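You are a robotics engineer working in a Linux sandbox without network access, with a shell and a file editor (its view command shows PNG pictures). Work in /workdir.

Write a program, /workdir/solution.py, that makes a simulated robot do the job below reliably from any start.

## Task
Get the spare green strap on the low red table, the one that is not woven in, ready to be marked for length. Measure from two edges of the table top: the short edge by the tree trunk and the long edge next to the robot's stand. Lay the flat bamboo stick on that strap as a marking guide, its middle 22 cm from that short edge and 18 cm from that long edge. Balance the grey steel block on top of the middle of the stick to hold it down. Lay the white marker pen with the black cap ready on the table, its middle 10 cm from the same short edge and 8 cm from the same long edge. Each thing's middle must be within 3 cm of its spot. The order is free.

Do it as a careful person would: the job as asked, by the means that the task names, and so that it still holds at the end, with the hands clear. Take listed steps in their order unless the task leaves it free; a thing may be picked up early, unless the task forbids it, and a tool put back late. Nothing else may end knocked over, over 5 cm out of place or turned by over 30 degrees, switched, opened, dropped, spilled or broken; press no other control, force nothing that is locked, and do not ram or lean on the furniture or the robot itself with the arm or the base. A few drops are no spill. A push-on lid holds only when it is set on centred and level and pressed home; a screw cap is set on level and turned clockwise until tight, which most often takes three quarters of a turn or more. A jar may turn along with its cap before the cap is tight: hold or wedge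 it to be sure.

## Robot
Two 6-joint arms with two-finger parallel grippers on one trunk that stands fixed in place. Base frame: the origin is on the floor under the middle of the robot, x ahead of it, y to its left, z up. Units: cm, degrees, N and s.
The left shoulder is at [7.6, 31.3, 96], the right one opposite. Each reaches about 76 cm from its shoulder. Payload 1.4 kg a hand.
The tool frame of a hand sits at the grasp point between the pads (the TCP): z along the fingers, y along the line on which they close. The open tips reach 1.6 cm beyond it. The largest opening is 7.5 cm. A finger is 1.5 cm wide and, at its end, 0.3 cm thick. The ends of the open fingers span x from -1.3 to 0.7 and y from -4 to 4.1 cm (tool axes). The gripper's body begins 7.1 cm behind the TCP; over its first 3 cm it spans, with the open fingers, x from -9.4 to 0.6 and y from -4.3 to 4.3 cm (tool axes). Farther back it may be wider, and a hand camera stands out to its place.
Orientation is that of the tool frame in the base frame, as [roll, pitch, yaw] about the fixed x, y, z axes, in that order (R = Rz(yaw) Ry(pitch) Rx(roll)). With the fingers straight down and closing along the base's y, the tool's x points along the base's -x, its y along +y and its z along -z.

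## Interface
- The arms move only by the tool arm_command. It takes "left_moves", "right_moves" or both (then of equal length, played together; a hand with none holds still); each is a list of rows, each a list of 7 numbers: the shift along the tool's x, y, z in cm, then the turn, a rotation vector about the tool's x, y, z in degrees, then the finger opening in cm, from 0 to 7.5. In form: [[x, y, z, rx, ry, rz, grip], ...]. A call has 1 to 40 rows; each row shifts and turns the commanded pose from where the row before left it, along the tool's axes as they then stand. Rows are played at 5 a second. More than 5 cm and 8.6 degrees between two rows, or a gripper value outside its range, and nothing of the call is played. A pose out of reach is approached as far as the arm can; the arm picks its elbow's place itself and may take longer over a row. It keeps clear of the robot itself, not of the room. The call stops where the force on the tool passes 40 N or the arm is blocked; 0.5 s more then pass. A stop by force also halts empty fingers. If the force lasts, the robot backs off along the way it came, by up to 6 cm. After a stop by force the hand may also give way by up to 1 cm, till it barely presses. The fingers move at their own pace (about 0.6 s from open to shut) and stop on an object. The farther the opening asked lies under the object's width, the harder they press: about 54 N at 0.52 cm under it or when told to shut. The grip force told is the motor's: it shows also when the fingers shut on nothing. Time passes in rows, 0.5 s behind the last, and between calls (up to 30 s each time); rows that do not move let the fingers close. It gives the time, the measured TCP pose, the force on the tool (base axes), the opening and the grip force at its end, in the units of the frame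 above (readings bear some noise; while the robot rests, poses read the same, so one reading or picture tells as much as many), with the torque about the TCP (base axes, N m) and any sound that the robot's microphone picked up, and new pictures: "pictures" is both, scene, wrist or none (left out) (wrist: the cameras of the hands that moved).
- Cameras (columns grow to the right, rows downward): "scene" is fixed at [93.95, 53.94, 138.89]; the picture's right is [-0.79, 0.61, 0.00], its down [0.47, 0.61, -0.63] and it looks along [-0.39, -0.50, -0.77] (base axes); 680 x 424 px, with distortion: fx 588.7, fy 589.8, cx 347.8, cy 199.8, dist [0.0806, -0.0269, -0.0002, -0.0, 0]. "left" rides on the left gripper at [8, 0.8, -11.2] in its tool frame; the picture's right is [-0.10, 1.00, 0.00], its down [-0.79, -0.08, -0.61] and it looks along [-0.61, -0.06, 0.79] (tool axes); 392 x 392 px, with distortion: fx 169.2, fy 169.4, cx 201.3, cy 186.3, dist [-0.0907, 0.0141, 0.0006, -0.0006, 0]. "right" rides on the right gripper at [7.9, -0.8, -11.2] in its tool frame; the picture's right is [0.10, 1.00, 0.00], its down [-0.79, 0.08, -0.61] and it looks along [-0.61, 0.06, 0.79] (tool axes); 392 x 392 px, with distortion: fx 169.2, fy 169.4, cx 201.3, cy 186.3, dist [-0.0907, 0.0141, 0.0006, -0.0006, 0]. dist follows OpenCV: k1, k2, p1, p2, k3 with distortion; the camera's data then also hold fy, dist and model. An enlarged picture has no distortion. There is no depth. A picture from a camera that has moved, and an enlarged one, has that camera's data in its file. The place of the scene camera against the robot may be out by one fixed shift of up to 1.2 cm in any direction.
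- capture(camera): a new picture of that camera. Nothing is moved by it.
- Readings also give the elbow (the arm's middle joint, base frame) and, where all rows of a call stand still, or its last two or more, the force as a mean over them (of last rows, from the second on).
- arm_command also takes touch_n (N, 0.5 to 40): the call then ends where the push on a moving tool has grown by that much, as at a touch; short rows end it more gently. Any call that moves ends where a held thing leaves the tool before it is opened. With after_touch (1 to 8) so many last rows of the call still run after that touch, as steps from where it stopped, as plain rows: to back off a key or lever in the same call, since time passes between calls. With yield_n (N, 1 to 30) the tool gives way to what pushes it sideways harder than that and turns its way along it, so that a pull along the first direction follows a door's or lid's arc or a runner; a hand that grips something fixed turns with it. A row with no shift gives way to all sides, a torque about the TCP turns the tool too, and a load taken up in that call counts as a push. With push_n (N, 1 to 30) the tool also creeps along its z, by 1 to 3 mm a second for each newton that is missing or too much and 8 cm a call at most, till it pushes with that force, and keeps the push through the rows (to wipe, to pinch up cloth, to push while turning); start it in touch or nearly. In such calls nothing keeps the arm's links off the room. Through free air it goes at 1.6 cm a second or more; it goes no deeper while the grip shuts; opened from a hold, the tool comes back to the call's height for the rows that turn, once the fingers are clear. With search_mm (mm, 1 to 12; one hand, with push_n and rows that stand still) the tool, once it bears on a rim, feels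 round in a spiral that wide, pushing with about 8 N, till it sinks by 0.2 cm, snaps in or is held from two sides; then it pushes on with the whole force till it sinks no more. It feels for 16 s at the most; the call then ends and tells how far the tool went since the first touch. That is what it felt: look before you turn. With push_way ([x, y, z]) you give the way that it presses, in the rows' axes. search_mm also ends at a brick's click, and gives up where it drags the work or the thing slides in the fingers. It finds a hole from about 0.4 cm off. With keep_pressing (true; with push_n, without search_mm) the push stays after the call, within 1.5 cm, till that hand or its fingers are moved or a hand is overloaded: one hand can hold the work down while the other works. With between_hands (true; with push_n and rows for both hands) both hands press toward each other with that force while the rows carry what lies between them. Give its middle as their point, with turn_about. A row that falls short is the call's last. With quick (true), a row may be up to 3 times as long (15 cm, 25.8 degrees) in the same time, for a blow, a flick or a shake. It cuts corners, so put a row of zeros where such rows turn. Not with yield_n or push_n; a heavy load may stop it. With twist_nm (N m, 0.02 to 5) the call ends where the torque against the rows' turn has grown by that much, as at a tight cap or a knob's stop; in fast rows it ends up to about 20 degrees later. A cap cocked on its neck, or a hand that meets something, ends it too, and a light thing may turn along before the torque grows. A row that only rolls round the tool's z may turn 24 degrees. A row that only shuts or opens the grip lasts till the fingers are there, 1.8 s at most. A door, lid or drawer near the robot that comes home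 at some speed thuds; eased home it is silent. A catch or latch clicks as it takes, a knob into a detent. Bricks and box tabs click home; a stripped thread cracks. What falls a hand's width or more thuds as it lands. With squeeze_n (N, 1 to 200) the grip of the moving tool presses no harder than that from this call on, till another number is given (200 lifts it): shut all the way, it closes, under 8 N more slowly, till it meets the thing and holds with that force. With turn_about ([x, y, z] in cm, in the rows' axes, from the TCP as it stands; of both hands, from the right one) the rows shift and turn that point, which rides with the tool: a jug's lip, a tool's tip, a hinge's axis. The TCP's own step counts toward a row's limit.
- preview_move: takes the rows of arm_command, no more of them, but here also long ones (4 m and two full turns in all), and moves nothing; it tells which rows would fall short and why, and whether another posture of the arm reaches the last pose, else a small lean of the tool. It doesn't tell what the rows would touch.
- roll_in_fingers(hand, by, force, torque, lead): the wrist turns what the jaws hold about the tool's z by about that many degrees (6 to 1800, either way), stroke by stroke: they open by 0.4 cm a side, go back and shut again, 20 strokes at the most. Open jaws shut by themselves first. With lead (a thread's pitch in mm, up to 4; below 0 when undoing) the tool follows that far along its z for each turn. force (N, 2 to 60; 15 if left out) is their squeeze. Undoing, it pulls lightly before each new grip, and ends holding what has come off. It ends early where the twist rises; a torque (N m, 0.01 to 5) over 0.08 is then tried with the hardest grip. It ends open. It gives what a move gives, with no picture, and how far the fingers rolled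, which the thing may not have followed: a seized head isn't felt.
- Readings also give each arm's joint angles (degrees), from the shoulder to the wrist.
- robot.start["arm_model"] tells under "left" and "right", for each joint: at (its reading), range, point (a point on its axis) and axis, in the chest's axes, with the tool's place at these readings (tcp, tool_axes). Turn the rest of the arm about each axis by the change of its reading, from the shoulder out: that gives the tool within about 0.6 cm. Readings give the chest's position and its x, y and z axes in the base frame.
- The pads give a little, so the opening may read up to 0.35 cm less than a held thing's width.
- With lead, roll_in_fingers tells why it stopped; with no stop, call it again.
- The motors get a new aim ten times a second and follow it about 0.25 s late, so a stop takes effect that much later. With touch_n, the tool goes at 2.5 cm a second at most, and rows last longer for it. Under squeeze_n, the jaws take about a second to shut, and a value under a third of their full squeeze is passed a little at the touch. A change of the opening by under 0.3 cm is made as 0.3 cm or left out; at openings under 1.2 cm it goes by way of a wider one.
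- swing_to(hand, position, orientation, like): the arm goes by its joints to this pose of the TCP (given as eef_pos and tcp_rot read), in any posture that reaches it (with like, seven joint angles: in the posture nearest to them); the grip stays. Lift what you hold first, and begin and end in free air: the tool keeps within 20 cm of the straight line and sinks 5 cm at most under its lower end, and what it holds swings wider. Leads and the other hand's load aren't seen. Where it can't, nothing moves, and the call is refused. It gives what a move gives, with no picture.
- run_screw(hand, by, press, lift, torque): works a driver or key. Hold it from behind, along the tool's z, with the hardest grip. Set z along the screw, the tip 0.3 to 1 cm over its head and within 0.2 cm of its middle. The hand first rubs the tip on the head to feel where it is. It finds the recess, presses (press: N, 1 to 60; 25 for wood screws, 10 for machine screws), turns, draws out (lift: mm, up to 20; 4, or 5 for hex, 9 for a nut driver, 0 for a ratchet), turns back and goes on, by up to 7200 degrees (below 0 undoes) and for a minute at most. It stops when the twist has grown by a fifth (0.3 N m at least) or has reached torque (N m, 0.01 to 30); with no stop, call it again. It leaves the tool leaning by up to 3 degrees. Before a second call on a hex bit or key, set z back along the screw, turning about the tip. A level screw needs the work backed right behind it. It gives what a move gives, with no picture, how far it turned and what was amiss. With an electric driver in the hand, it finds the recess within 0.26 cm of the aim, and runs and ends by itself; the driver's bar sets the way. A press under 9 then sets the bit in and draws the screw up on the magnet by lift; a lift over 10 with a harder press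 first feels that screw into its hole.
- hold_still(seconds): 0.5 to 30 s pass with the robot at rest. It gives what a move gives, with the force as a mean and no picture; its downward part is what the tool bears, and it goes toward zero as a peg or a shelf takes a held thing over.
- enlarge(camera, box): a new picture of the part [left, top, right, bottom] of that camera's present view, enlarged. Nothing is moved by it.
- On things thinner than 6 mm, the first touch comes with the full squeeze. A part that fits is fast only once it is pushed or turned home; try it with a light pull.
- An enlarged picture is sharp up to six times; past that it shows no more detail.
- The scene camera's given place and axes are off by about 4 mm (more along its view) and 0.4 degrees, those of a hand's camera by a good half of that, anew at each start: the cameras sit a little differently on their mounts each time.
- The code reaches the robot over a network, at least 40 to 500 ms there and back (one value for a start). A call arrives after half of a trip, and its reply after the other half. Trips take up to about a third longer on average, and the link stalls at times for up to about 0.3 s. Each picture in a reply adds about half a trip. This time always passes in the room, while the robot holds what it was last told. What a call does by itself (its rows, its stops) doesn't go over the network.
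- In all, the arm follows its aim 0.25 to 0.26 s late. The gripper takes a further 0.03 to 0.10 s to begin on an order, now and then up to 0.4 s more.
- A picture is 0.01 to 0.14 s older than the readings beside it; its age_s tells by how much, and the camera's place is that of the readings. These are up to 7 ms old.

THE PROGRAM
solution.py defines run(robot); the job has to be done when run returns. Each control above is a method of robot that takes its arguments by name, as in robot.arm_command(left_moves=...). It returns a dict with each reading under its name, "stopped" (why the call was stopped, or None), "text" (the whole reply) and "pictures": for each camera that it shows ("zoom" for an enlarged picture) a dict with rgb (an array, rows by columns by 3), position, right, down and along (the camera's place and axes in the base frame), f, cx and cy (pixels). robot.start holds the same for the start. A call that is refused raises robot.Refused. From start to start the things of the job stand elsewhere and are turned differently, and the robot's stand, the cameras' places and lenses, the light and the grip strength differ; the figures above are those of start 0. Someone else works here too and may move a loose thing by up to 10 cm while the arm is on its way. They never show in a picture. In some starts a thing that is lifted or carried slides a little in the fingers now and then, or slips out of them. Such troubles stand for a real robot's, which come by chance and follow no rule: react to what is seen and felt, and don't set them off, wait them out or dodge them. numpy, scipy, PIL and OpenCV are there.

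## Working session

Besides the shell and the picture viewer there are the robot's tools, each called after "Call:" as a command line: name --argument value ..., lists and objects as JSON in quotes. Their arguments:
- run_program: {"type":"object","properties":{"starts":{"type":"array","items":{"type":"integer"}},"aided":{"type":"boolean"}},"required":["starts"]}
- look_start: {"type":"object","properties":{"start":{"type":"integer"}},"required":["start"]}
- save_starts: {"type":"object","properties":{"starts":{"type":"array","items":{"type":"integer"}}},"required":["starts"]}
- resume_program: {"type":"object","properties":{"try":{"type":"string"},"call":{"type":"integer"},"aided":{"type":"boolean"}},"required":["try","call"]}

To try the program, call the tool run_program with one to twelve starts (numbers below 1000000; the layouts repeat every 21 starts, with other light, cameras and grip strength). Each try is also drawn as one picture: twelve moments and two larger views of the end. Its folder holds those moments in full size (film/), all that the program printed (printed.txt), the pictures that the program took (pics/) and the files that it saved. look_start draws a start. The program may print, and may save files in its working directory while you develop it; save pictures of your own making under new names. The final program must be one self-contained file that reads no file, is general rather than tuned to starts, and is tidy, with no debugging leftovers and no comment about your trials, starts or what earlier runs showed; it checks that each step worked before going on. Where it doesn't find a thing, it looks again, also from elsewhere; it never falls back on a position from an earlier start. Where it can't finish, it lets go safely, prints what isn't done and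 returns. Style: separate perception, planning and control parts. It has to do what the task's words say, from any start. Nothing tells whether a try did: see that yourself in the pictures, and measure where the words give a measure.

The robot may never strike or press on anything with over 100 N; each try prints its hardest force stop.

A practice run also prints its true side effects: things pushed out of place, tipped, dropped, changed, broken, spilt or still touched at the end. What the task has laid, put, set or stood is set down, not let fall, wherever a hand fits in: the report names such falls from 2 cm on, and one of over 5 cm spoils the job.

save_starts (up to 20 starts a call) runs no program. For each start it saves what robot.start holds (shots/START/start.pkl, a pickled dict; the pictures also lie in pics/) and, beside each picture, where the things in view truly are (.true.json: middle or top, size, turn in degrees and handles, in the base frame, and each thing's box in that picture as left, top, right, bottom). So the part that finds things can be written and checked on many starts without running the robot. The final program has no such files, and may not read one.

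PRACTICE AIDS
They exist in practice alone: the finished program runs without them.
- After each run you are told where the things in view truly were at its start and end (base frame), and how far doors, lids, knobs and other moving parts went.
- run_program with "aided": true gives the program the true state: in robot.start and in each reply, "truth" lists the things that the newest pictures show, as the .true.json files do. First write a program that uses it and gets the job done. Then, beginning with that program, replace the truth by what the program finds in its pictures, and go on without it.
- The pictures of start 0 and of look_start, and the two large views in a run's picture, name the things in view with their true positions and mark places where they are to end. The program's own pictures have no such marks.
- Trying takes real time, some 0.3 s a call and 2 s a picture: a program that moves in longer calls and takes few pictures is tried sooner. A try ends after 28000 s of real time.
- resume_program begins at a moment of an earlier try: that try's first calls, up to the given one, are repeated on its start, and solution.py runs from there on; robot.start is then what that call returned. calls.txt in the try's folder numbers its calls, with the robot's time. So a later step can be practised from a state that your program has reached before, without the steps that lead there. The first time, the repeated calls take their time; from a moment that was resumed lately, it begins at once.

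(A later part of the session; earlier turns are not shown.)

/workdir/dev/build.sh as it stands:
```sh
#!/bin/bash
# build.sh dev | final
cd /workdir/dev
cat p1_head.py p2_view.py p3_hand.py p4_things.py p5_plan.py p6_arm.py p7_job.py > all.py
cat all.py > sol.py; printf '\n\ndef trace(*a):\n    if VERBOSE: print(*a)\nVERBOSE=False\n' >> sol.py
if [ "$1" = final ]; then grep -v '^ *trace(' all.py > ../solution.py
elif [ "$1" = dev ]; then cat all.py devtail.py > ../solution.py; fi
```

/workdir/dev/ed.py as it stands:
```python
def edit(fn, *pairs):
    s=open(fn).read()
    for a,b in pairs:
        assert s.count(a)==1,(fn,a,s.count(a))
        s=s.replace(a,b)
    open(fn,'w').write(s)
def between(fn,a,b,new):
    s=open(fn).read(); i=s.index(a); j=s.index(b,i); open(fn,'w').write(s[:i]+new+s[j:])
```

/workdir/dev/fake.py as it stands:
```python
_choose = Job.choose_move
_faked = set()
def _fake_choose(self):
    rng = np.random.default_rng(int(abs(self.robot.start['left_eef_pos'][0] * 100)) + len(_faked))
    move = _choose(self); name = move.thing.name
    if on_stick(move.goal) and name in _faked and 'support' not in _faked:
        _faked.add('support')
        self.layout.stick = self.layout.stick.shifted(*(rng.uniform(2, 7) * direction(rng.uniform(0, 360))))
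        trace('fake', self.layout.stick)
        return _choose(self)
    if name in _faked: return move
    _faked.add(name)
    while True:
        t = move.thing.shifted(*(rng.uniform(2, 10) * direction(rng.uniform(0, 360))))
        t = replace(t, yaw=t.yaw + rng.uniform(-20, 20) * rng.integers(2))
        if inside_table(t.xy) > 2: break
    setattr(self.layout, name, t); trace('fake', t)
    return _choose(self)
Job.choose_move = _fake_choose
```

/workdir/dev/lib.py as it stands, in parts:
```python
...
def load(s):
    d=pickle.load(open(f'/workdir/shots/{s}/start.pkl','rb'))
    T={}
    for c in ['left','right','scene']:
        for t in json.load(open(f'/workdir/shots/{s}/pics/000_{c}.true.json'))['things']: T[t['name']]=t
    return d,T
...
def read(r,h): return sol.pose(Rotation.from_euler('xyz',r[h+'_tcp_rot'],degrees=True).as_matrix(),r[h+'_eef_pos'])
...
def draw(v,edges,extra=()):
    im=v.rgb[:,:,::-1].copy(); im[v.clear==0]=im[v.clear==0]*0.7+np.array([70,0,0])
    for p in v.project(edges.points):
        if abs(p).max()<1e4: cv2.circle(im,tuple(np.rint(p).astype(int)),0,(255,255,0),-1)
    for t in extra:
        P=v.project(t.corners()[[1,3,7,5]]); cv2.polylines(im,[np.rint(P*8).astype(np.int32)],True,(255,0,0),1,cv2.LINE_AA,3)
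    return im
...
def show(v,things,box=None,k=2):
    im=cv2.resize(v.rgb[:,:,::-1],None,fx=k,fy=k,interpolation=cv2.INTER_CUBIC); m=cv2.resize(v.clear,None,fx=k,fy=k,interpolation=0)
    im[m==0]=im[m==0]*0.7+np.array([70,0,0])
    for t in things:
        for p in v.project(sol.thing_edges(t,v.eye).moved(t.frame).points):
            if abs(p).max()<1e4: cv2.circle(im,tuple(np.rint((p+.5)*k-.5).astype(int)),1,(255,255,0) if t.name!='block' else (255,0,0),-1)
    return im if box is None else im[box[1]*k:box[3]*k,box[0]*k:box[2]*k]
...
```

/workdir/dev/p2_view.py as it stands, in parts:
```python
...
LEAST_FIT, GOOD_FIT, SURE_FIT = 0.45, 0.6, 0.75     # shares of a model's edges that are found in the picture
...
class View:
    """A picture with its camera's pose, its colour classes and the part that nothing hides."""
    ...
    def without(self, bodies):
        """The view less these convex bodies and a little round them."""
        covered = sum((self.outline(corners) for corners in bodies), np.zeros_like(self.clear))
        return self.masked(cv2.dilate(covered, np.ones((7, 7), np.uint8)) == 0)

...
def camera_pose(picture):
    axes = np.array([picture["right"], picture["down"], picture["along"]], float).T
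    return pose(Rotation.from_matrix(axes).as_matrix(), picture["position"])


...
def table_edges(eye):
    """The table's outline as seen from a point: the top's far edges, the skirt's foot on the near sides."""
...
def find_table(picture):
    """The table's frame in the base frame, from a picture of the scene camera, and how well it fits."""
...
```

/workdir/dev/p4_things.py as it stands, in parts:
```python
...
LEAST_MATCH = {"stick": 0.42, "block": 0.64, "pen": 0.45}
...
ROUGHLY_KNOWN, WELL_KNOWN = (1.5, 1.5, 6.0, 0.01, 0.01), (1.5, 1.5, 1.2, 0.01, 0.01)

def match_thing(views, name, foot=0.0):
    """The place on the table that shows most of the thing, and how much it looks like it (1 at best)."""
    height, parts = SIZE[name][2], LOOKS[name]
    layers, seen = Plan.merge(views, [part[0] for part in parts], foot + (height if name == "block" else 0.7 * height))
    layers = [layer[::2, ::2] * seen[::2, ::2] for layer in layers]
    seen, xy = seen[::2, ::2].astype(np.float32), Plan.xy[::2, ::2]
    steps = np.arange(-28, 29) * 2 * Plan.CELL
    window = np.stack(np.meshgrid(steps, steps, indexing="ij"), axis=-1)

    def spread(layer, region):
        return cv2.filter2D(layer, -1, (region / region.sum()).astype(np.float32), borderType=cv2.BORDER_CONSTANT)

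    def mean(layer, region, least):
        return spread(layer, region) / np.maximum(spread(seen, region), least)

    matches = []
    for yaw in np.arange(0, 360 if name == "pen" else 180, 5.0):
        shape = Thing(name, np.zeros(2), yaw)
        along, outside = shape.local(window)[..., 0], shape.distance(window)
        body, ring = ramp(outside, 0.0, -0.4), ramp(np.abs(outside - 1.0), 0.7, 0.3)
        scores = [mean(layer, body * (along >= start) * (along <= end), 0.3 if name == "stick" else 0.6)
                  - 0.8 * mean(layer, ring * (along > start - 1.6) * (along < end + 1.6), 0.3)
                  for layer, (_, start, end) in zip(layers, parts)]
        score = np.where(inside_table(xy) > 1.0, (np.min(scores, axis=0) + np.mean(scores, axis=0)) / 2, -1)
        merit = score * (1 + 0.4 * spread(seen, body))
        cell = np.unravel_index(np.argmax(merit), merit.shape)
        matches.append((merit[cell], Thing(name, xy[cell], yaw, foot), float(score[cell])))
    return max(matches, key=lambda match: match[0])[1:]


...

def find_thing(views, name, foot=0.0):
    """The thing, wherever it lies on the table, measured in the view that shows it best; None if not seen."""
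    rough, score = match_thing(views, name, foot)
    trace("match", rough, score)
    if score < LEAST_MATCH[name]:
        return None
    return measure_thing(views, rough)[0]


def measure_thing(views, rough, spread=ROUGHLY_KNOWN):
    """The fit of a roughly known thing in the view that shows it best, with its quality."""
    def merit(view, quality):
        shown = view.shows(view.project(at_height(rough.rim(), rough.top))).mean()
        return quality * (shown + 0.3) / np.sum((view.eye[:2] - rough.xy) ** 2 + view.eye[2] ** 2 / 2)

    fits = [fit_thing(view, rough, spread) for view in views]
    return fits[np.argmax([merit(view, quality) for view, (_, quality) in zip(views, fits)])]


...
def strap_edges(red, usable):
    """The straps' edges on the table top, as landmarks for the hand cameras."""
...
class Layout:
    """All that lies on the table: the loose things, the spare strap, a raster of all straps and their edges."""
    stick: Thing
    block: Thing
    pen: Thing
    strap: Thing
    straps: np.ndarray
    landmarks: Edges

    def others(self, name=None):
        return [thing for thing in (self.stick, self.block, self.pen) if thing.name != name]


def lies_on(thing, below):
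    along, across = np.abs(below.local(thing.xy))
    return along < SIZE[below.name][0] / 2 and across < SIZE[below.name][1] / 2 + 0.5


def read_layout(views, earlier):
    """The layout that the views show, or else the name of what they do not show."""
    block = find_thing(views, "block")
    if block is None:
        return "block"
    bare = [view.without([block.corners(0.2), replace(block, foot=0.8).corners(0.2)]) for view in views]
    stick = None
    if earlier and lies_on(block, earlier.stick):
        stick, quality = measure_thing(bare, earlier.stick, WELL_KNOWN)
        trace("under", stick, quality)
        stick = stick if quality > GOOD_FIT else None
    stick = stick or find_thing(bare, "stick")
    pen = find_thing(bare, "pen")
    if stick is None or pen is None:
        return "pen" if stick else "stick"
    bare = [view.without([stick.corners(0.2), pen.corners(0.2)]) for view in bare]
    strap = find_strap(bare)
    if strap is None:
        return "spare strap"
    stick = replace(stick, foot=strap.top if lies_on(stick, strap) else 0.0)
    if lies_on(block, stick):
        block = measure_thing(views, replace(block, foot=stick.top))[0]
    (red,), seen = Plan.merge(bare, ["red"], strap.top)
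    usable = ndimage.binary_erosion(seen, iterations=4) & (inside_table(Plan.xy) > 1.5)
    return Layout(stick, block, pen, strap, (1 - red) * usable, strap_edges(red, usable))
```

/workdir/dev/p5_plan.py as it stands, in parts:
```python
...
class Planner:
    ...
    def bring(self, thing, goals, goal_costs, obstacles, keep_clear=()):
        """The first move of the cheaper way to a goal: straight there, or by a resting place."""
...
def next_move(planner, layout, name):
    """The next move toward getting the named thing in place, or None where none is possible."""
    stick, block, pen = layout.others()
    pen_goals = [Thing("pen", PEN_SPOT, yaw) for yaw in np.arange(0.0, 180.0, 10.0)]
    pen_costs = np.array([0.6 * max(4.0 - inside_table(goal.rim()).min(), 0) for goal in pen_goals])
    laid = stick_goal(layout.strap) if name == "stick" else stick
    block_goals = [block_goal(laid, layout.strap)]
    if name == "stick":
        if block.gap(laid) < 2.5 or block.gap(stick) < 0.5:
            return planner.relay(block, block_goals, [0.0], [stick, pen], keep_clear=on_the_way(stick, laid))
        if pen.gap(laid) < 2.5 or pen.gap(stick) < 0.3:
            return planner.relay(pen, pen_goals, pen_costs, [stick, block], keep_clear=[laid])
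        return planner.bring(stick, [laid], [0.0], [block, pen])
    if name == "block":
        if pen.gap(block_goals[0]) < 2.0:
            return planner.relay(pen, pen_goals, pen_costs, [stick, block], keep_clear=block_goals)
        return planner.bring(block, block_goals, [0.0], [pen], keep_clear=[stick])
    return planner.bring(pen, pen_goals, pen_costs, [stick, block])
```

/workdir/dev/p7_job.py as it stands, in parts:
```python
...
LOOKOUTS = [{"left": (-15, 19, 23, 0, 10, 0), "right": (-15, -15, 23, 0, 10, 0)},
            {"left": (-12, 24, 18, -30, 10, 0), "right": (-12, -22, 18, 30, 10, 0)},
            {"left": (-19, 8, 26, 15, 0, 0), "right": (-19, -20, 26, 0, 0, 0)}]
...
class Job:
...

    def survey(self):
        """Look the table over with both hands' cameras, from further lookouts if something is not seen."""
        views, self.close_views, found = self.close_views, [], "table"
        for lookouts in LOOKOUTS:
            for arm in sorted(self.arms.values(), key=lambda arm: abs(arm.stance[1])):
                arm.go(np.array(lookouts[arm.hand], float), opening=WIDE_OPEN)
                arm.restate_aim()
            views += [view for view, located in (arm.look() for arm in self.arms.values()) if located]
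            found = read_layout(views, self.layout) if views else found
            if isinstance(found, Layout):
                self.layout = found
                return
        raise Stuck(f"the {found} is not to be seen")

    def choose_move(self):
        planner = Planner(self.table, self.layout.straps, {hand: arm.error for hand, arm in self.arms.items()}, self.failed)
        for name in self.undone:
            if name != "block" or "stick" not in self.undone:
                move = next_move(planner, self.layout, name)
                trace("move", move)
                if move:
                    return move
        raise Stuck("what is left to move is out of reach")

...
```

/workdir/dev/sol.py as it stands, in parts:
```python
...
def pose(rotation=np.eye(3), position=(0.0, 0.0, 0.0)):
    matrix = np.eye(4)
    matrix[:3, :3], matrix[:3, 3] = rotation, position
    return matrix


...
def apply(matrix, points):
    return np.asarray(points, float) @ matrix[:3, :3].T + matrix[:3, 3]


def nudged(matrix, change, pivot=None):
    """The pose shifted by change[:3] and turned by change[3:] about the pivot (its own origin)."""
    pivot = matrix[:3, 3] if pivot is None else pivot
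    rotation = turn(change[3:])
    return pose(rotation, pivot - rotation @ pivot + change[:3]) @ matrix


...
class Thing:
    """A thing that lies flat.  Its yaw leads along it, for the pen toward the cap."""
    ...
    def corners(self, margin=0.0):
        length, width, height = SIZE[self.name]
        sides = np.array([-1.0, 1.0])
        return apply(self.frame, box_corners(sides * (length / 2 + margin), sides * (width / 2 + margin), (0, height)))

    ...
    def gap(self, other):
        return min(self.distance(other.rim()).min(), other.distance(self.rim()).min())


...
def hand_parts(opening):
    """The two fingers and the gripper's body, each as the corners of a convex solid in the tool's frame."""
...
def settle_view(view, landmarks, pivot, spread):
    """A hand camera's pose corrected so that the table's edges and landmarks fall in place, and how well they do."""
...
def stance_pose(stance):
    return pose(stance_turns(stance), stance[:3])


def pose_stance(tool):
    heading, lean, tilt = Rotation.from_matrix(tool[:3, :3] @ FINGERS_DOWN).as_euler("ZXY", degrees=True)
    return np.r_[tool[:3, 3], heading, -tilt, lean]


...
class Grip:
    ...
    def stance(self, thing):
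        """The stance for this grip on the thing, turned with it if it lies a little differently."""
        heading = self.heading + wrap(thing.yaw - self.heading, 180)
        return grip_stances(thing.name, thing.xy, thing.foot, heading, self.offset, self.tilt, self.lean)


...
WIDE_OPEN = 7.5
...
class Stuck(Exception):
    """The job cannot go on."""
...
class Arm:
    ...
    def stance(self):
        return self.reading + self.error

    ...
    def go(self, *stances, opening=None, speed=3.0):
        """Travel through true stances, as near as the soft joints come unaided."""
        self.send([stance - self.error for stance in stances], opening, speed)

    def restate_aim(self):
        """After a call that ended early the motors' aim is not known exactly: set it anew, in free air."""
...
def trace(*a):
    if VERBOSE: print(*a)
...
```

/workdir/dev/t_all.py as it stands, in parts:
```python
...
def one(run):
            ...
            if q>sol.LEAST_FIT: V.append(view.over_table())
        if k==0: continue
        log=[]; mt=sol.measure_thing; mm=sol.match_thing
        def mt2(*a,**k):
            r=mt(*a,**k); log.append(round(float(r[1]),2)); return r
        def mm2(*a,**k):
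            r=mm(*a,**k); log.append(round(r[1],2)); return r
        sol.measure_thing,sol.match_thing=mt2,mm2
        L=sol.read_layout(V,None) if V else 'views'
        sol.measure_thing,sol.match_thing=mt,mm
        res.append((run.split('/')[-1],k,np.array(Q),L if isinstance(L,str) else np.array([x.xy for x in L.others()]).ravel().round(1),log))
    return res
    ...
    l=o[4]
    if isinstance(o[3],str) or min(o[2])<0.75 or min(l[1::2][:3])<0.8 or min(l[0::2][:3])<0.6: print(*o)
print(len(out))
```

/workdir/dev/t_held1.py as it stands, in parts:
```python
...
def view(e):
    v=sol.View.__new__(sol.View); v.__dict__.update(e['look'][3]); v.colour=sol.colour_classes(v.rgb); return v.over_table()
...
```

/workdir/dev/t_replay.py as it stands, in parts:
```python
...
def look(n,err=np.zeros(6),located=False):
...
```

```bash
cd /workdir/dev && python3 - <<'E'
from ed import *
edit('p4_things.py',
('''def find_thing(views, name, foot=0.0):
    """The thing, wherever it lies on the table, measured in the view that shows it best; None if not seen."""
    rough, score = match_thing(views, name, foot)
    trace("match", rough, score)
    if score < LEAST_MATCH[name]:
        return None
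    return measure_thing(views, rough)[0]
''','''def find_thing(views, name, least_fit):
    """The thing, wherever it lies on the table, measured in the view that shows it best; None if not seen."""
    rough, score = match_thing(views, name)
    thing, quality = measure_thing(views, rough)
    trace("match", rough, score, quality)
    return thing if score > LEAST_MATCH[name] and quality > least_fit else None
'''),
('''def read_layout(views, earlier):
    """The layout that the views show, or else the name of what they do not show."""
    block = find_thing(views, "block")
''','''def find_stick_under(views, block, last_seen):
    """The stick, if its ends show from under the block: where it was last seen, or else in line with the block."""
    guesses = [(last_seen, WELL_KNOWN)] if last_seen and lies_on(block, last_seen) else []
    for guess, spread in guesses + [(Thing("stick", block.xy, block.yaw), ROUGHLY_KNOWN)]:
        stick, quality = measure_thing(views, guess, spread)
        trace("under", stick, quality)
        if quality > GOOD_FIT:
            return stick
    return None


def read_layout(views, earlier, least_fit):
    """The layout that the views show, or else the name of what they do not show."""
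    block = find_thing(views, "block", least_fit)
'''),
('''    stick = None
    if earlier and lies_on(block, earlier.stick):
        stick, quality = measure_thing(bare, earlier.stick, WELL_KNOWN)
        trace("under", stick, quality)
        stick = stick if quality > GOOD_FIT else None
    stick = stick or find_thing(bare, "stick")
    pen = find_thing(bare, "pen")
''','''    stick = find_stick_under(bare, block, earlier and earlier.stick) or find_thing(bare, "stick", least_fit)
    pen = find_thing(bare, "pen", least_fit)
'''))
edit('p5_plan.py',
('''    return planner.bring(pen, pen_goals, pen_costs, [stick, block])
''','''    free = [k for k, goal in enumerate(pen_goals) if min(goal.gap(stick), goal.gap(block)) > 1.0]
    return planner.bring(pen, [pen_goals[k] for k in free], pen_costs[free], [stick, block]) if free else None
'''))
edit('p7_job.py',
('''if something is not seen."""''','''if something is not clearly seen."""'''),
('for lookouts in LOOKOUTS:','for lookouts, least_fit in zip(LOOKOUTS, (SURE_FIT, GOOD_FIT, LEAST_FIT)):'),
('read_layout(views, self.layout)','read_layout(views, self.layout, least_fit)'))
E
./build.sh x; sed -i 's/sol.read_layout(V,None)/sol.read_layout(V,None,0.75)/' t_all.py t_first.py t_replay.py
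python3 - <<'E'
s=open('/workdir/dev/t_all.py').read()
s=s.replace("if isinstance(o[3],str) or min(o[2])<0.75 or min(l[1::2][:3])<0.8 or min(l[0::2][:3])<0.6: print(*o)","if isinstance(o[3],str) or min(o[2])<0.75 or l[2]>0.3: print(*o)")
open('/workdir/dev/t_all.py','w').write(s)
E
time python3 t_all.py 16
```

```text
016_start100 3 [0.9 0.9] [ -3.6   9.4  -3.5   9.6 -17.1 -25.8] [0.76, 0.89, 0.89, 0.6, 1.0, 0.85]
016_start100 4 [0.93 0.91] [ -3.6   9.1  -3.5   9.6 -13.8  21.2] [0.77, 0.88, 0.79, 0.93, 1.0, 0.87]
016_start101 3 [0.94 0.94] [ -5.1   8.2  -5.4   8.6 -16.9 -17.5] [0.84, 0.98, 1.0, 0.87, 0.99, 0.98]
016_start101 4 [0.92 0.9 ] [ -5.1   8.1  -5.4   8.6 -14.1  21.1] [0.84, 0.98, 1.0, 0.71, 1.0, 1.0]
016_start102 3 [0.94 0.93] [ -3.9   9.3  -4.3   9.3 -16.5 -16.6] [0.79, 0.92, 0.94, 0.87, 0.98, 0.89]
016_start102 4 [0.93 0.93] [ -3.8   9.3  -4.3   9.4 -14.   21.2] [0.77, 0.92, 1.0, 0.7, 0.98, 0.9]
016_start103 3 [0.95 0.93] [ -3.6   9.4  -3.6   9.8  -5.5 -19.3] [0.81, 0.88, 1.0, 0.74, 0.9, 0.87]
016_start103 4 [0.95 0.92] [ -3.6   9.3  -3.5   9.8 -13.9  21.4] [0.81, 0.88, 1.0, 0.9, 1.0, 0.86]
016_start104 4 [0.93 0.92] [ -3.9   9.1  -3.5   9.4  -5.8 -24.4] [0.81, 0.83, 0.9, 0.78, 0.99, 0.84]
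016_start104 5 [0.95 0.92] [ -3.9   9.   -3.5   9.4 -13.6  22. ] [0.8, 0.84, 0.9, 0.85, 1.0, 0.83]
016_start105 3 [0.92 0.95] [ -3.3   9.2  -3.5   9.6 -17.4 -20.6] [0.82, 0.88, 0.94, 0.86, 0.98, 0.84]
016_start105 4 [0.94 0.93] [ -3.5   9.2  -3.5   9.6 -14.1  21.3] [0.83, 0.9, 0.89, 0.87, 0.98, 0.85]
017_start106 4 [0.95 0.92] [ -4.1   9.1  -4.    9.7 -17.9 -19.4] [0.79, 0.89, 1.0, 0.82, 0.86, 0.88]
017_start106 5 [0.94 0.93] [ -4.2   9.1  -4.1   9.6 -14.   21. ] [0.79, 0.88, 1.0, 0.86, 1.0, 0.86]
017_start107 3 [0.93 0.93] [ -3.6   9.4  -3.8   9.7 -12.3 -18. ] [0.78, 0.89, 1.0, 0.9, 0.93, 0.84]
017_start107 4 [0.94 0.91] [ -3.6   9.4  -3.8   9.7 -13.8  21.5] [0.77, 0.88, 1.0, 0.68, 0.99, 0.84]
017_start108 3 [0.9  0.89] [ -3.8   9.   -3.8   9.4 -19.6 -11.6] [0.76, 0.82, 1.0, 0.9, 0.87, 0.82]
017_start108 4 [0.9  0.91] [ -3.8   9.   -3.8   9.4 -13.8  21.2] [0.77, 0.82, 1.0, 0.77, 1.0, 0.8]
017_start109 3 [0.92 0.9 ] [ -4.6   8.8  -3.8   9.3 -14.3 -24.2] [0.73, 0.85, 1.0, 0.65, 0.99, 0.84]
017_start109 4 [0.91 0.91] [ -4.6   8.8  -3.8   9.3 -13.6  21.1] [0.72, 0.83, 1.0, 0.9, 1.0, 0.82]
017_start110 3 [0.91 0.94] [ -4.1   9.1  -4.3   9.4  -2.  -22.3] [0.74, 0.87, 1.0, 0.88, 0.98, 0.85]
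017_start110 4 [0.93 0.91] [ -4.1   9.1  -4.3   9.5 -14.   21.5] [0.74, 0.86, 0.94, 0.85, 0.98, 0.82]
017_start122 3 [0.92 0.93] [ -4.6   8.4  -4.2   9.1 -16.8 -17.6] [0.7, 0.85, 1.0, 0.83, 0.99, 0.83]
017_start122 4 [0.91 0.92] [ -4.7   8.5  -4.3   9.1 -14.   21. ] [0.7, 0.87, 1.05, 0.69, 0.98, 0.85]
018_start111 3 [0.94 0.95] [ -3.9   9.2  -3.6   9.7 -19.3 -22.2] [0.79, 0.85, 1.0, 0.83, 0.93, 0.84]
018_start111 4 [0.94 0.95] [ -3.9   9.2  -3.7   9.7 -13.5  21.9] [0.79, 0.82, 0.95, 0.88, 1.0, 0.86]
018_start112 3 [0.91 0.92] [ -3.2   9.3  -3.    9.5  -5.2 -24.7] [0.78, 0.87, 1.0, 0.76, 0.99, 0.86]
018_start112 4 [0.91 0.93] [ -3.2   9.3  -3.1   9.5 -13.9  21.6] [0.79, 0.87, 1.0, 0.87, 1.0, 0.89]
018_start113 2 [0.95 0.94] [ -4.1   8.6  -4.7   8.6   0.3 -21.3] [0.78, 0.94, 0.88, 0.9, 0.95, 0.95]
018_start113 3 [0.95 0.93] [ -3.9   8.9  -4.7   8.7 -14.7  20.6] [0.78, 0.92, 0.78, 0.75, 0.99, 0.92]
018_start114 3 [0.9  0.92] [ -3.7   9.2  -4.    9.4 -15.1 -22.9] [0.74, 0.85, 1.0, 0.85, 0.99, 0.87]
018_start114 4 [0.93 0.9 ] [ -3.6   9.2  -4.    9.4 -14.1  21.2] [0.75, 0.86, 1.0, 0.87, 1.0, 0.84]
018_start115 4 [0.94 0.95] [ -3.5   9.4  -3.5   9.6 -19.3 -18.6] [0.83, 0.89, 0.94, 0.9, 0.98, 0.86]
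018_start115 5 [0.92 0.94] [ -3.5   9.4  -3.5   9.6 -14.4  21.1] [0.83, 0.89, 0.94, 0.69, 1.0, 0.85]
019_start116 3 [0.95 0.95] [ -4.2   9.1  -3.8   9.9 -14.3 -21.4] [0.8, 0.86, 1.0, 0.78, 0.92, 0.86]
019_start116 4 [0.95 0.94] [ -4.2   9.1  -3.8   9.9 -13.7  21.8] [0.8, 0.86, 1.0, 0.85, 0.99, 0.86]
019_start117 3 [0.93 0.9 ] [ -4.    9.5  -4.1   9.9 -12.5 -21. ] [0.79, 0.9, 1.0, 0.88, 0.87, 0.87]
019_start117 4 [0.92 0.89] [ -4.    9.5  -4.1   9.9 -14.1  21.1] [0.8, 0.9, 1.0, 0.89, 1.0, 0.87]
019_start118 2 [0.91 0.92] pen [0.93, 0.86, 0.0, 0.92, 1.0, 0.26, 0.57]
019_start118 3 [0.9  0.84] pen [0.85, 0.84, 0.0, 0.82, 1.0, 0.41, 0.81]
019_start118 4 [0.89 0.87] pen [0.93, 0.89, 0.0, 0.93, 0.99, 0.25, 0.86]
019_start119 4 [0.9  0.92] [ -3.6   9.4  -3.1  10.   -1.2 -26.3] [0.81, 0.92, 1.0, 0.87, 0.98, 0.92]
019_start119 5 [0.92 0.93] [ -3.5   9.4  -3.1  10.   -4.5 -24.2] [0.8, 0.91, 1.0, 0.84, 1.0, 0.9]
019_start119 6 [0.94 0.95] pen [0.81, 0.91, 1.0, 0.52, 0.53]
019_start119 7 [0.94 0.93] [ -3.5   9.4  -3.1  10.  -12.3  21.6] [0.8, 0.91, 0.95, 0.85, 1.0, 0.89]
019_start120 3 [0.94 0.9 ] [ -3.9   9.4  -4.    9.7 -10.7 -18.9] [0.82, 0.89, 1.06, 0.87, 0.87, 0.87]
019_start120 4 [0.93 0.89] [ -3.9   9.4  -4.    9.7 -14.1  21.2] [0.83, 0.9, 1.0, 0.71, 1.0, 0.88]
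93
real	3m47.986s
user	6m49.221s
sys	0m2.955s
```

```bash
cd /workdir/dev && python3 - <<'E'
from ed import *
between('p4_things.py','def find_stick_under','def read_layout','''def find_stick(views, block, last_seen, least_fit):
    """The stick: under the block where it was last seen, or in the open, or under the block and in line with it."""
    def under_block(guess, spread):
        if guess is None or not lies_on(block, guess):
            return None
        stick, quality = measure_thing(views, guess, spread)
        trace("under", stick, quality)
        return stick if quality > GOOD_FIT else None

    return (under_block(last_seen, WELL_KNOWN) or find_thing(views, "stick", least_fit)
            or under_block(Thing("stick", block.xy, block.yaw), ROUGHLY_KNOWN))


''')
edit('p4_things.py',('find_stick_under(bare, block, earlier and earlier.stick) or find_thing(bare, "stick", least_fit)','find_stick(bare, block, earlier and earlier.stick, least_fit)'))
E
./build.sh x; ls ../runs/019_start119/pics | grep png | tr '\n' ' '; cat ../runs/019_start119/printed.txt
```

```text
000_left.png 000_right.png 000_scene.png 004_left.png 005_right.png 010_left.png 012_left.png 024_left.png 031_left.png 045_left.png 046_right.png 050_left.png 053_left.png 068_left.png 073_left.png 084_left.png 085_right.png 090_right.png 092_right.png 103_right.png 109_right.png 113_right.png 121_left.png 122_right.png 126_right.png 128_right.png 140_right.png 148_right.png 156_right.png 163_left.png 164_right.png 168_right.png 170_right.png 176_left.png 177_right.png 181_right.png 183_right.png 200_left.png 201_right.png 205_right.png 207_right.png 221_right.png 225_right.png 242_left.png 243_right.png Looking again: the pen is not where it was
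Looking again: the load has slipped out of the fingers
Done: the stick lies on the spare strap, the block is balanced on it and the pen lies ready.
```

```bash
cd /workdir/dev && python3 - <<'E'
import cv2,numpy as np
P='../runs/019_start119/pics/'
ims=[cv2.imread(P+n+'.png') for n in ('177_right','181_right','183_right','200_left','201_right','207_right')]
cv2.imwrite('w.png',cv2.resize(np.vstack([np.hstack(ims[:3]),np.hstack(ims[3:])]),None,fx=1.3,fy=1.3))
E
```

```text
(no output)
```

View /workdir/dev/w.png

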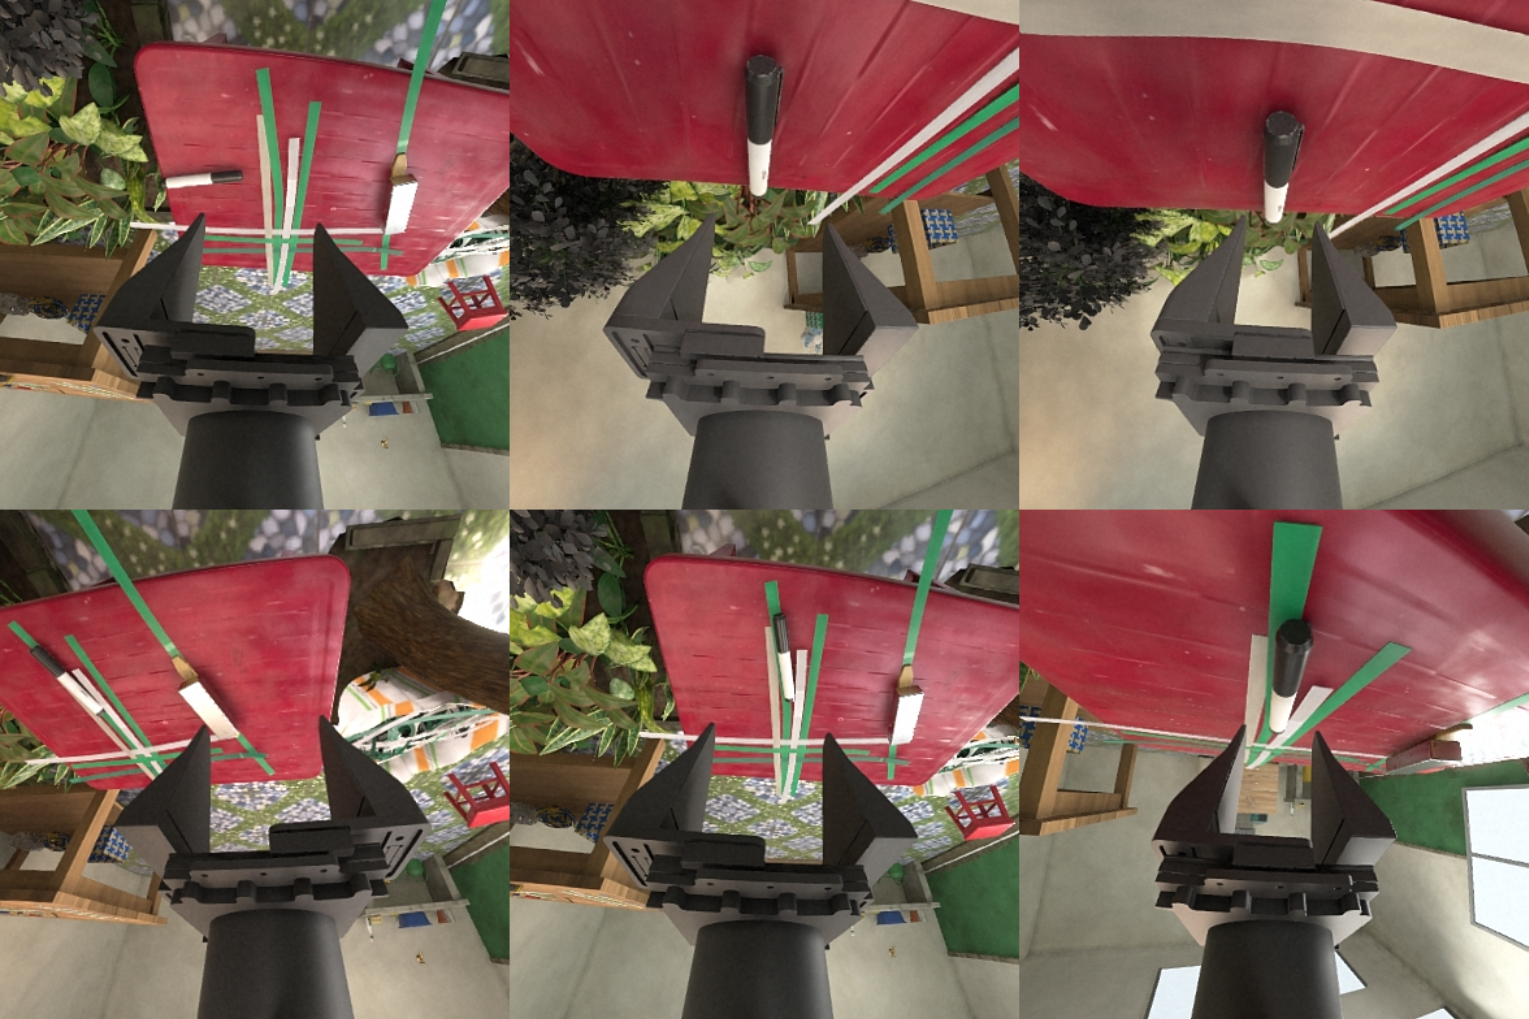

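```bash
cd /workdir/dev && python3 - <<'E'
from ed import *
between('p4_things.py','def find_thing(','def measure_thing','''def find_thing(views, name):
    """The thing, wherever it lies on the table, with the quality of its fit; (None, 0) if it is not seen."""
    rough, score = match_thing(views, name)
    trace("match", rough, score)
    return measure_thing(views, rough) if score > LEAST_MATCH[name] else (None, 0.0)


''')
between('p4_things.py','def find_stick','    if stick is None or pen is None','''def find_stick(views, block, last_seen):
    """As find_thing, for the stick, which the block may hide: where it was last seen, or in line with the block."""
    if last_seen and lies_on(block, last_seen):
        stick, quality = measure_thing(views, last_seen, WELL_KNOWN)
        trace("under", stick, quality)
        if quality > GOOD_FIT:
            return stick, quality
    in_the_open = find_thing(views, "stick")
    stick, quality = measure_thing(views, Thing("stick", block.xy, block.yaw))
    return (stick, quality) if in_the_open[1] < SURE_FIT < quality else in_the_open


def read_layout(views, earlier):
    """The layout that the views show, or else the name of what they do not show."""
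    block, block_fit = find_thing(views, "block")
    if block is None:
        return "block"
    bare = [view.without([block.corners(0.2), replace(block, foot=0.8).corners(0.2)]) for view in views]
    stick, stick_fit = find_stick(bare, block, earlier and earlier.stick)
    pen, pen_fit = find_thing(bare, "pen")
''')
edit('p4_things.py',
('(1 - red) * usable, strap_edges(red, usable))','(1 - red) * usable, strap_edges(red, usable),\n                  min(stick_fit, block_fit, pen_fit))'),
('''    landmarks: Edges

''','''    landmarks: Edges
    worst_fit: float

'''),
('def match_thing(views, name, foot=0.0):','def match_thing(views, name, foot=0.0):'))
between('p7_job.py','    def survey(self):','    def choose_move','''    def survey(self):
        """Look the table over with both hands' cameras, from further lookouts if something is not clearly seen."""
        views, self.close_views, found, layouts = self.close_views, [], "table", []
        for lookouts in LOOKOUTS:
            for arm in sorted(self.arms.values(), key=lambda arm: abs(arm.stance[1])):
                arm.go(np.array(lookouts[arm.hand], float), opening=WIDE_OPEN)
                arm.restate_aim()
            views += [view for view, located in (arm.look() for arm in self.arms.values()) if located]
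            found = read_layout(views, self.layout) if views else found
            if isinstance(found, Layout):
                layouts.append(found)
                if found.worst_fit > SURE_FIT:
                    break
        if not layouts:
            raise Stuck(f"the {found} is not to be seen")
        self.layout = max(layouts, key=lambda layout: layout.worst_fit)

''')
E
./build.sh x; sed -i 's/sol.read_layout(V,None,0.75)/sol.read_layout(V,None)/' t_all.py t_first.py t_replay.py
grep -n "Layout(" *.py | grep -v "^sol\|^all" | head; grep -n "layout" devtail.py fake.py | head
python3 - <<'E'
s=open('/workdir/dev/t_all.py').read()
s=s.replace(".ravel().round(1),log))",".ravel().round(1),log,0 if isinstance(L,str) else round(L.worst_fit,2)))").replace("or l[2]>0.3","or o[5]<0.8 or (l[2]<0.6 and np.linalg.norm(o[3][:2]-o[3][2:4])>1)")
open('/workdir/dev/t_all.py','w').write(s)
E
time python3 t_all.py 16;  python3 t_first.py 2.0 1
```

```text
p4_things.py:199:    return Layout(stick, block, pen, strap, (1 - red) * usable, strap_edges(red, usable),
t_plan.py:6:    P=Planner(F,straps,{h:np.array(ERR) for h in HANDS},[]); out=[]; t0=time.time(); L=Layout(th['stick'],th['block'],th['pen'],Thing('strap',STICK_SPOT,21.),straps,None)
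devtail.py:40:        if tag == 'layout': line = f"[{_G.get('t', 0):.0f}s] " + line; _log.append(('layout', {k: (vars(v) if not isinstance(v, np.ndarray) else v.astype(np.float16)) for k, v in vars(a[0]).items()}))
devtail.py:41:        if tag in ('truth', 'layout'): line += _truth()
fake.py:8:        self.layout.stick = self.layout.stick.shifted(*(rng.uniform(2, 7) * direction(rng.uniform(0, 360))))
fake.py:9:        trace('fake', self.layout.stick)
fake.py:17:    setattr(self.layout, name, t); trace('fake', t)
016_start100 4 [0.93 0.91] [ -3.6   9.1  -3.5   9.6 -13.8  21.2] [0.77, 0.88, 0.4, 0.79, 0.93, 1.0, 0.87] 0.79
018_start113 3 [0.95 0.93] [ -3.9   8.9  -4.7   8.7 -14.7  20.6] [0.78, 0.92, 0.25, 0.78, 0.75, 0.99, 0.92] 0.78
019_start118 2 [0.91 0.92] pen [0.93, 0.86, 0.92, 1.0, 0.0, 0.26] 0
019_start118 3 [0.9  0.84] pen [0.85, 0.84, 0.82, 1.0, 0.0, 0.41] 0
019_start118 4 [0.89 0.87] pen [0.93, 0.89, 0.93, 0.99, 0.0, 0.25] 0
019_start119 6 [0.94 0.95] [ -3.5   9.4  -3.1  10.   -9.7 -14. ] [0.81, 0.91, 0.54, 0.57, 1.0, 0.52, 0.53, 0.89] 0.53
93
011_start8 8 [0.52 0.93] [ 1.57  3.71 51.91] ['b0.76', 0.81, 's0.83', 0.84, 0.0, 'p0.81', 0.33] BAD
013_start54 12 [0.94 0.93] [0.35 0.36 1.08] ['b0.98', 1.0, 's0.88', 1.0, 0.0, 'p0.77', 0.87] BAD
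019_start117 12 [0.92 0.88] [0.22 0.27 1.34] ['b0.99', 1.0, 's0.85', 1.0, 0.0, 'p0.87', 0.85] BAD
40 bad 3 mean err [0.45 0.47 1.88] q [0.52 0.85 0.91]
real	3m52.323s
user	6m50.805s
sys	0m3.042s
```

```bash
cd /workdir/dev && cat > t_8.py <<'E'
import sys,json,glob
from lib import *
run='../runs/011_start8'; s=8; st,T=load(s); P=run+'/pics/'
def pic(n):
    d=json.load(open(n[:-4]+'.json')); d['rgb']=cv2.imread(n)[:,:,::-1].copy(); return d
F0,q=sol.find_table(st['pictures']['scene']); ims=[]
for NOISE,SEED in ((0,0),(1.5,0),(2.0,1)):
    rng=np.random.default_rng(s+1000*SEED); ch=np.r_[rng.normal(size=3)*NOISE,0,0,rng.normal()*NOISE*0.7]
    F=sol.nudged(F0,ch); hand='left'
    n=sorted(glob.glob(P+f'*_{hand}.png'))[1]
    mount=np.linalg.inv(read(st,hand))@sol.camera_pose(st['pictures'][hand])
    view=sol.View(pic(n)); rd=sol.pose_stance(np.linalg.inv(F)@view.pose@np.linalg.inv(mount))
    tool=sol.stance_pose(rd); view.pose=tool@mount
    view=view.without([sol.apply(tool,p) for p in sol.hand_parts(7.5)])
    cam,q=sol.settle_view(view,None,tool[:3,3],np.array([1.3,1.3,1.3,3.5,3.5,3.5])); view.pose=cam
    print(ch,q,sol.pose_stance(cam@np.linalg.inv(mount))-rd)
    ims.append(draw(view,sol.table_edges(view.eye)))
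cv2.imwrite('w.png',cv2.resize(np.hstack(ims),None,fx=1.4,fy=1.4))
E
python3 t_8.py
```

```text
[-0. -0. -0.  0.  0. -0.] 0.8879927919622053 [-1.08 -2.3   1.46  6.06  3.   -2.07]
[-2.61 -2.   -2.04  0.    0.   -0.37] 0.8967425028483073 [-3.35 -4.33 -0.52  5.72  2.77 -2.03]
[-0.83 -1.96  4.56  0.    0.    2.3 ] 0.5181818181818182 [ 0.   -0.77  1.76  1.59  5.77 -6.34]
```

View /workdir/dev/w.png

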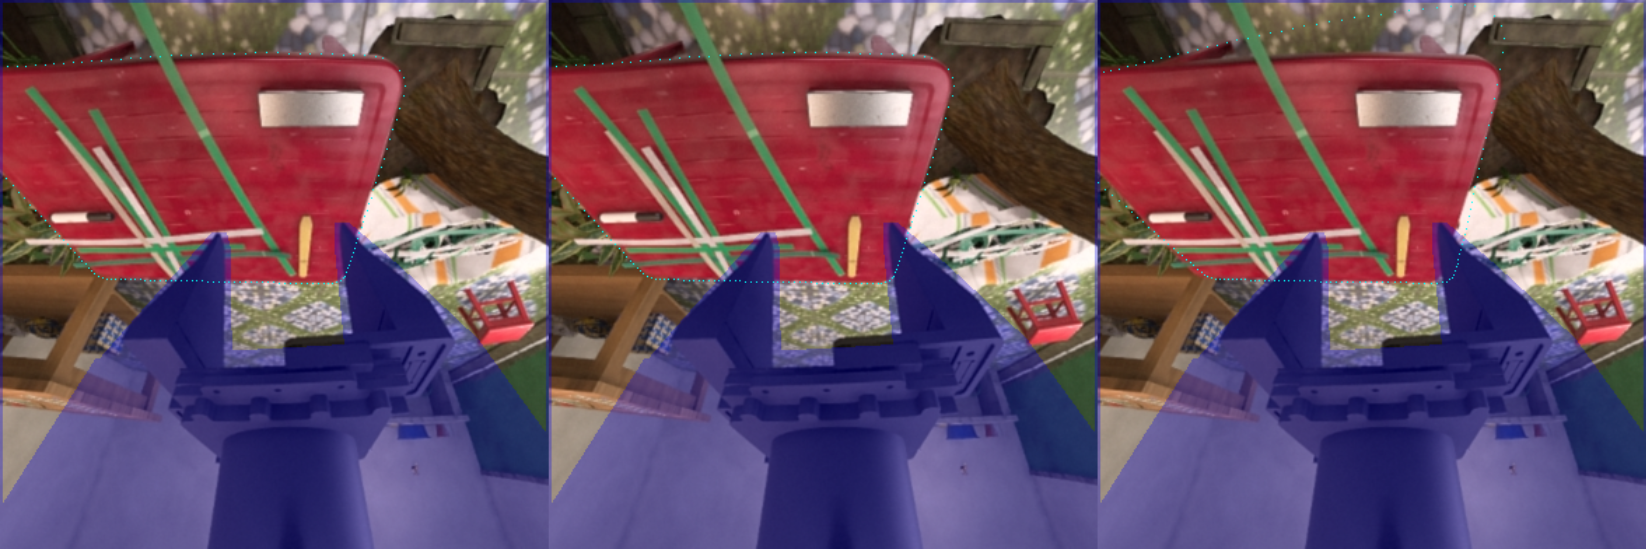

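```bash
cd /workdir/dev && ls ../runs/019_start118/pics | grep png | tr '\n' ' '; echo; A=$(ls ../runs/019_start118/pics | grep png | tail -6 | sed 's/.png//' | paste -d, - - | tr '\n' ' '); echo $A; python3 t_replay.py 019_start118 004_left,005_right $A 2>&1 | cut -c1-220; grep -h "^look" ../runs/016_*/out.txt | head -5
```

```text
000_left.png 000_right.png 000_scene.png 004_left.png 005_right.png 009_right.png 012_right.png 026_right.png 032_right.png 044_left.png 045_right.png 049_right.png 052_right.png 072_right.png 075_right.png 084_left.png 085_right.png 089_left.png 090_right.png 094_left.png 095_right.png 
084_left,085_right 089_left,090_right 094_left,095_right
table [ 54.51 -15.44  52.35] -2.1056368476010427 0.704682134812878
004_left q 0.85 [-1.   -1.14  0.76  1.27  1.31 -0.84]
005_right q 0.92 [-1.07  0.27  0.37  0.48 -4.25 -2.  ]
match Thing(name='block', xy=array([-10.4,  13.3]), yaw=np.float64(90.0), foot=0.0) 0.9602804183959961
match Thing(name='stick', xy=array([-14.4,  28.5]), yaw=np.float64(5.0), foot=0.0) 0.9214816689491272
match Thing(name='pen', xy=array([  0.4, -23.1]), yaw=np.float64(95.0), foot=0.0) 0.817166805267334
strap 0.6552257513550493 21.5 0.12499999999997477
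[Thing(name='stick', xy=array([-14.21,  28.74]), yaw=np.float64(2.511525636630043), foot=0.0), Thing(name='block', xy=array([-10.3 ,  13.03]), yaw=np.float64(92.18909140090082), foot=np.float64(5.321047680276116e-05)), T
084_left q 0.89 [-0.87 -1.06  0.87  0.98  1.42 -0.84]
085_right q 0.91 [-1.12  0.03  0.13 -0.12 -3.79 -2.5 ]
match Thing(name='block', xy=array([-11.2,  15.7]), yaw=np.float64(15.0), foot=0.0) 0.9311192631721497
match Thing(name='stick', xy=array([-14. ,  28.9]), yaw=np.float64(0.0), foot=0.0) 0.9141637086868286
match Thing(name='pen', xy=array([-12.8,  22.5]), yaw=np.float64(70.0), foot=0.0) 0.25610530376434326
pen
089_left q 0.9 [-0.45 -0.87  0.89  0.83  1.84 -0.31]
090_right q 0.85 [-0.49  0.1   0.92 -0.28 -5.16  2.26]
match Thing(name='block', xy=array([-10.8,  16.1]), yaw=np.float64(15.0), foot=0.0) 0.8534122705459595
match Thing(name='stick', xy=array([-13.6,  28.9]), yaw=np.float64(0.0), foot=0.0) 0.8167570233345032
match Thing(name='pen', xy=array([-14.8,  16.5]), yaw=np.float64(250.0), foot=0.0) 0.378167986869812
pen
094_left q 0.89 [-1.   -1.23  0.31  1.24  1.43 -1.02]
095_right q 0.88 [-0.99  0.3   0.59  0.41 -4.4  -1.61]
match Thing(name='block', xy=array([-11.2,  15.7]), yaw=np.float64(15.0), foot=0.0) 0.9296848773956299
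match Thing(name='stick', xy=array([-14.4,  28.5]), yaw=np.float64(5.0), foot=0.0) 0.9256693720817566
match Thing(name='pen', xy=array([ 14. , -25.9]), yaw=np.float64(275.0), foot=0.0) 0.251351535320282
pengrep: ../runs/016_*/out.txt: No such file or directory
```

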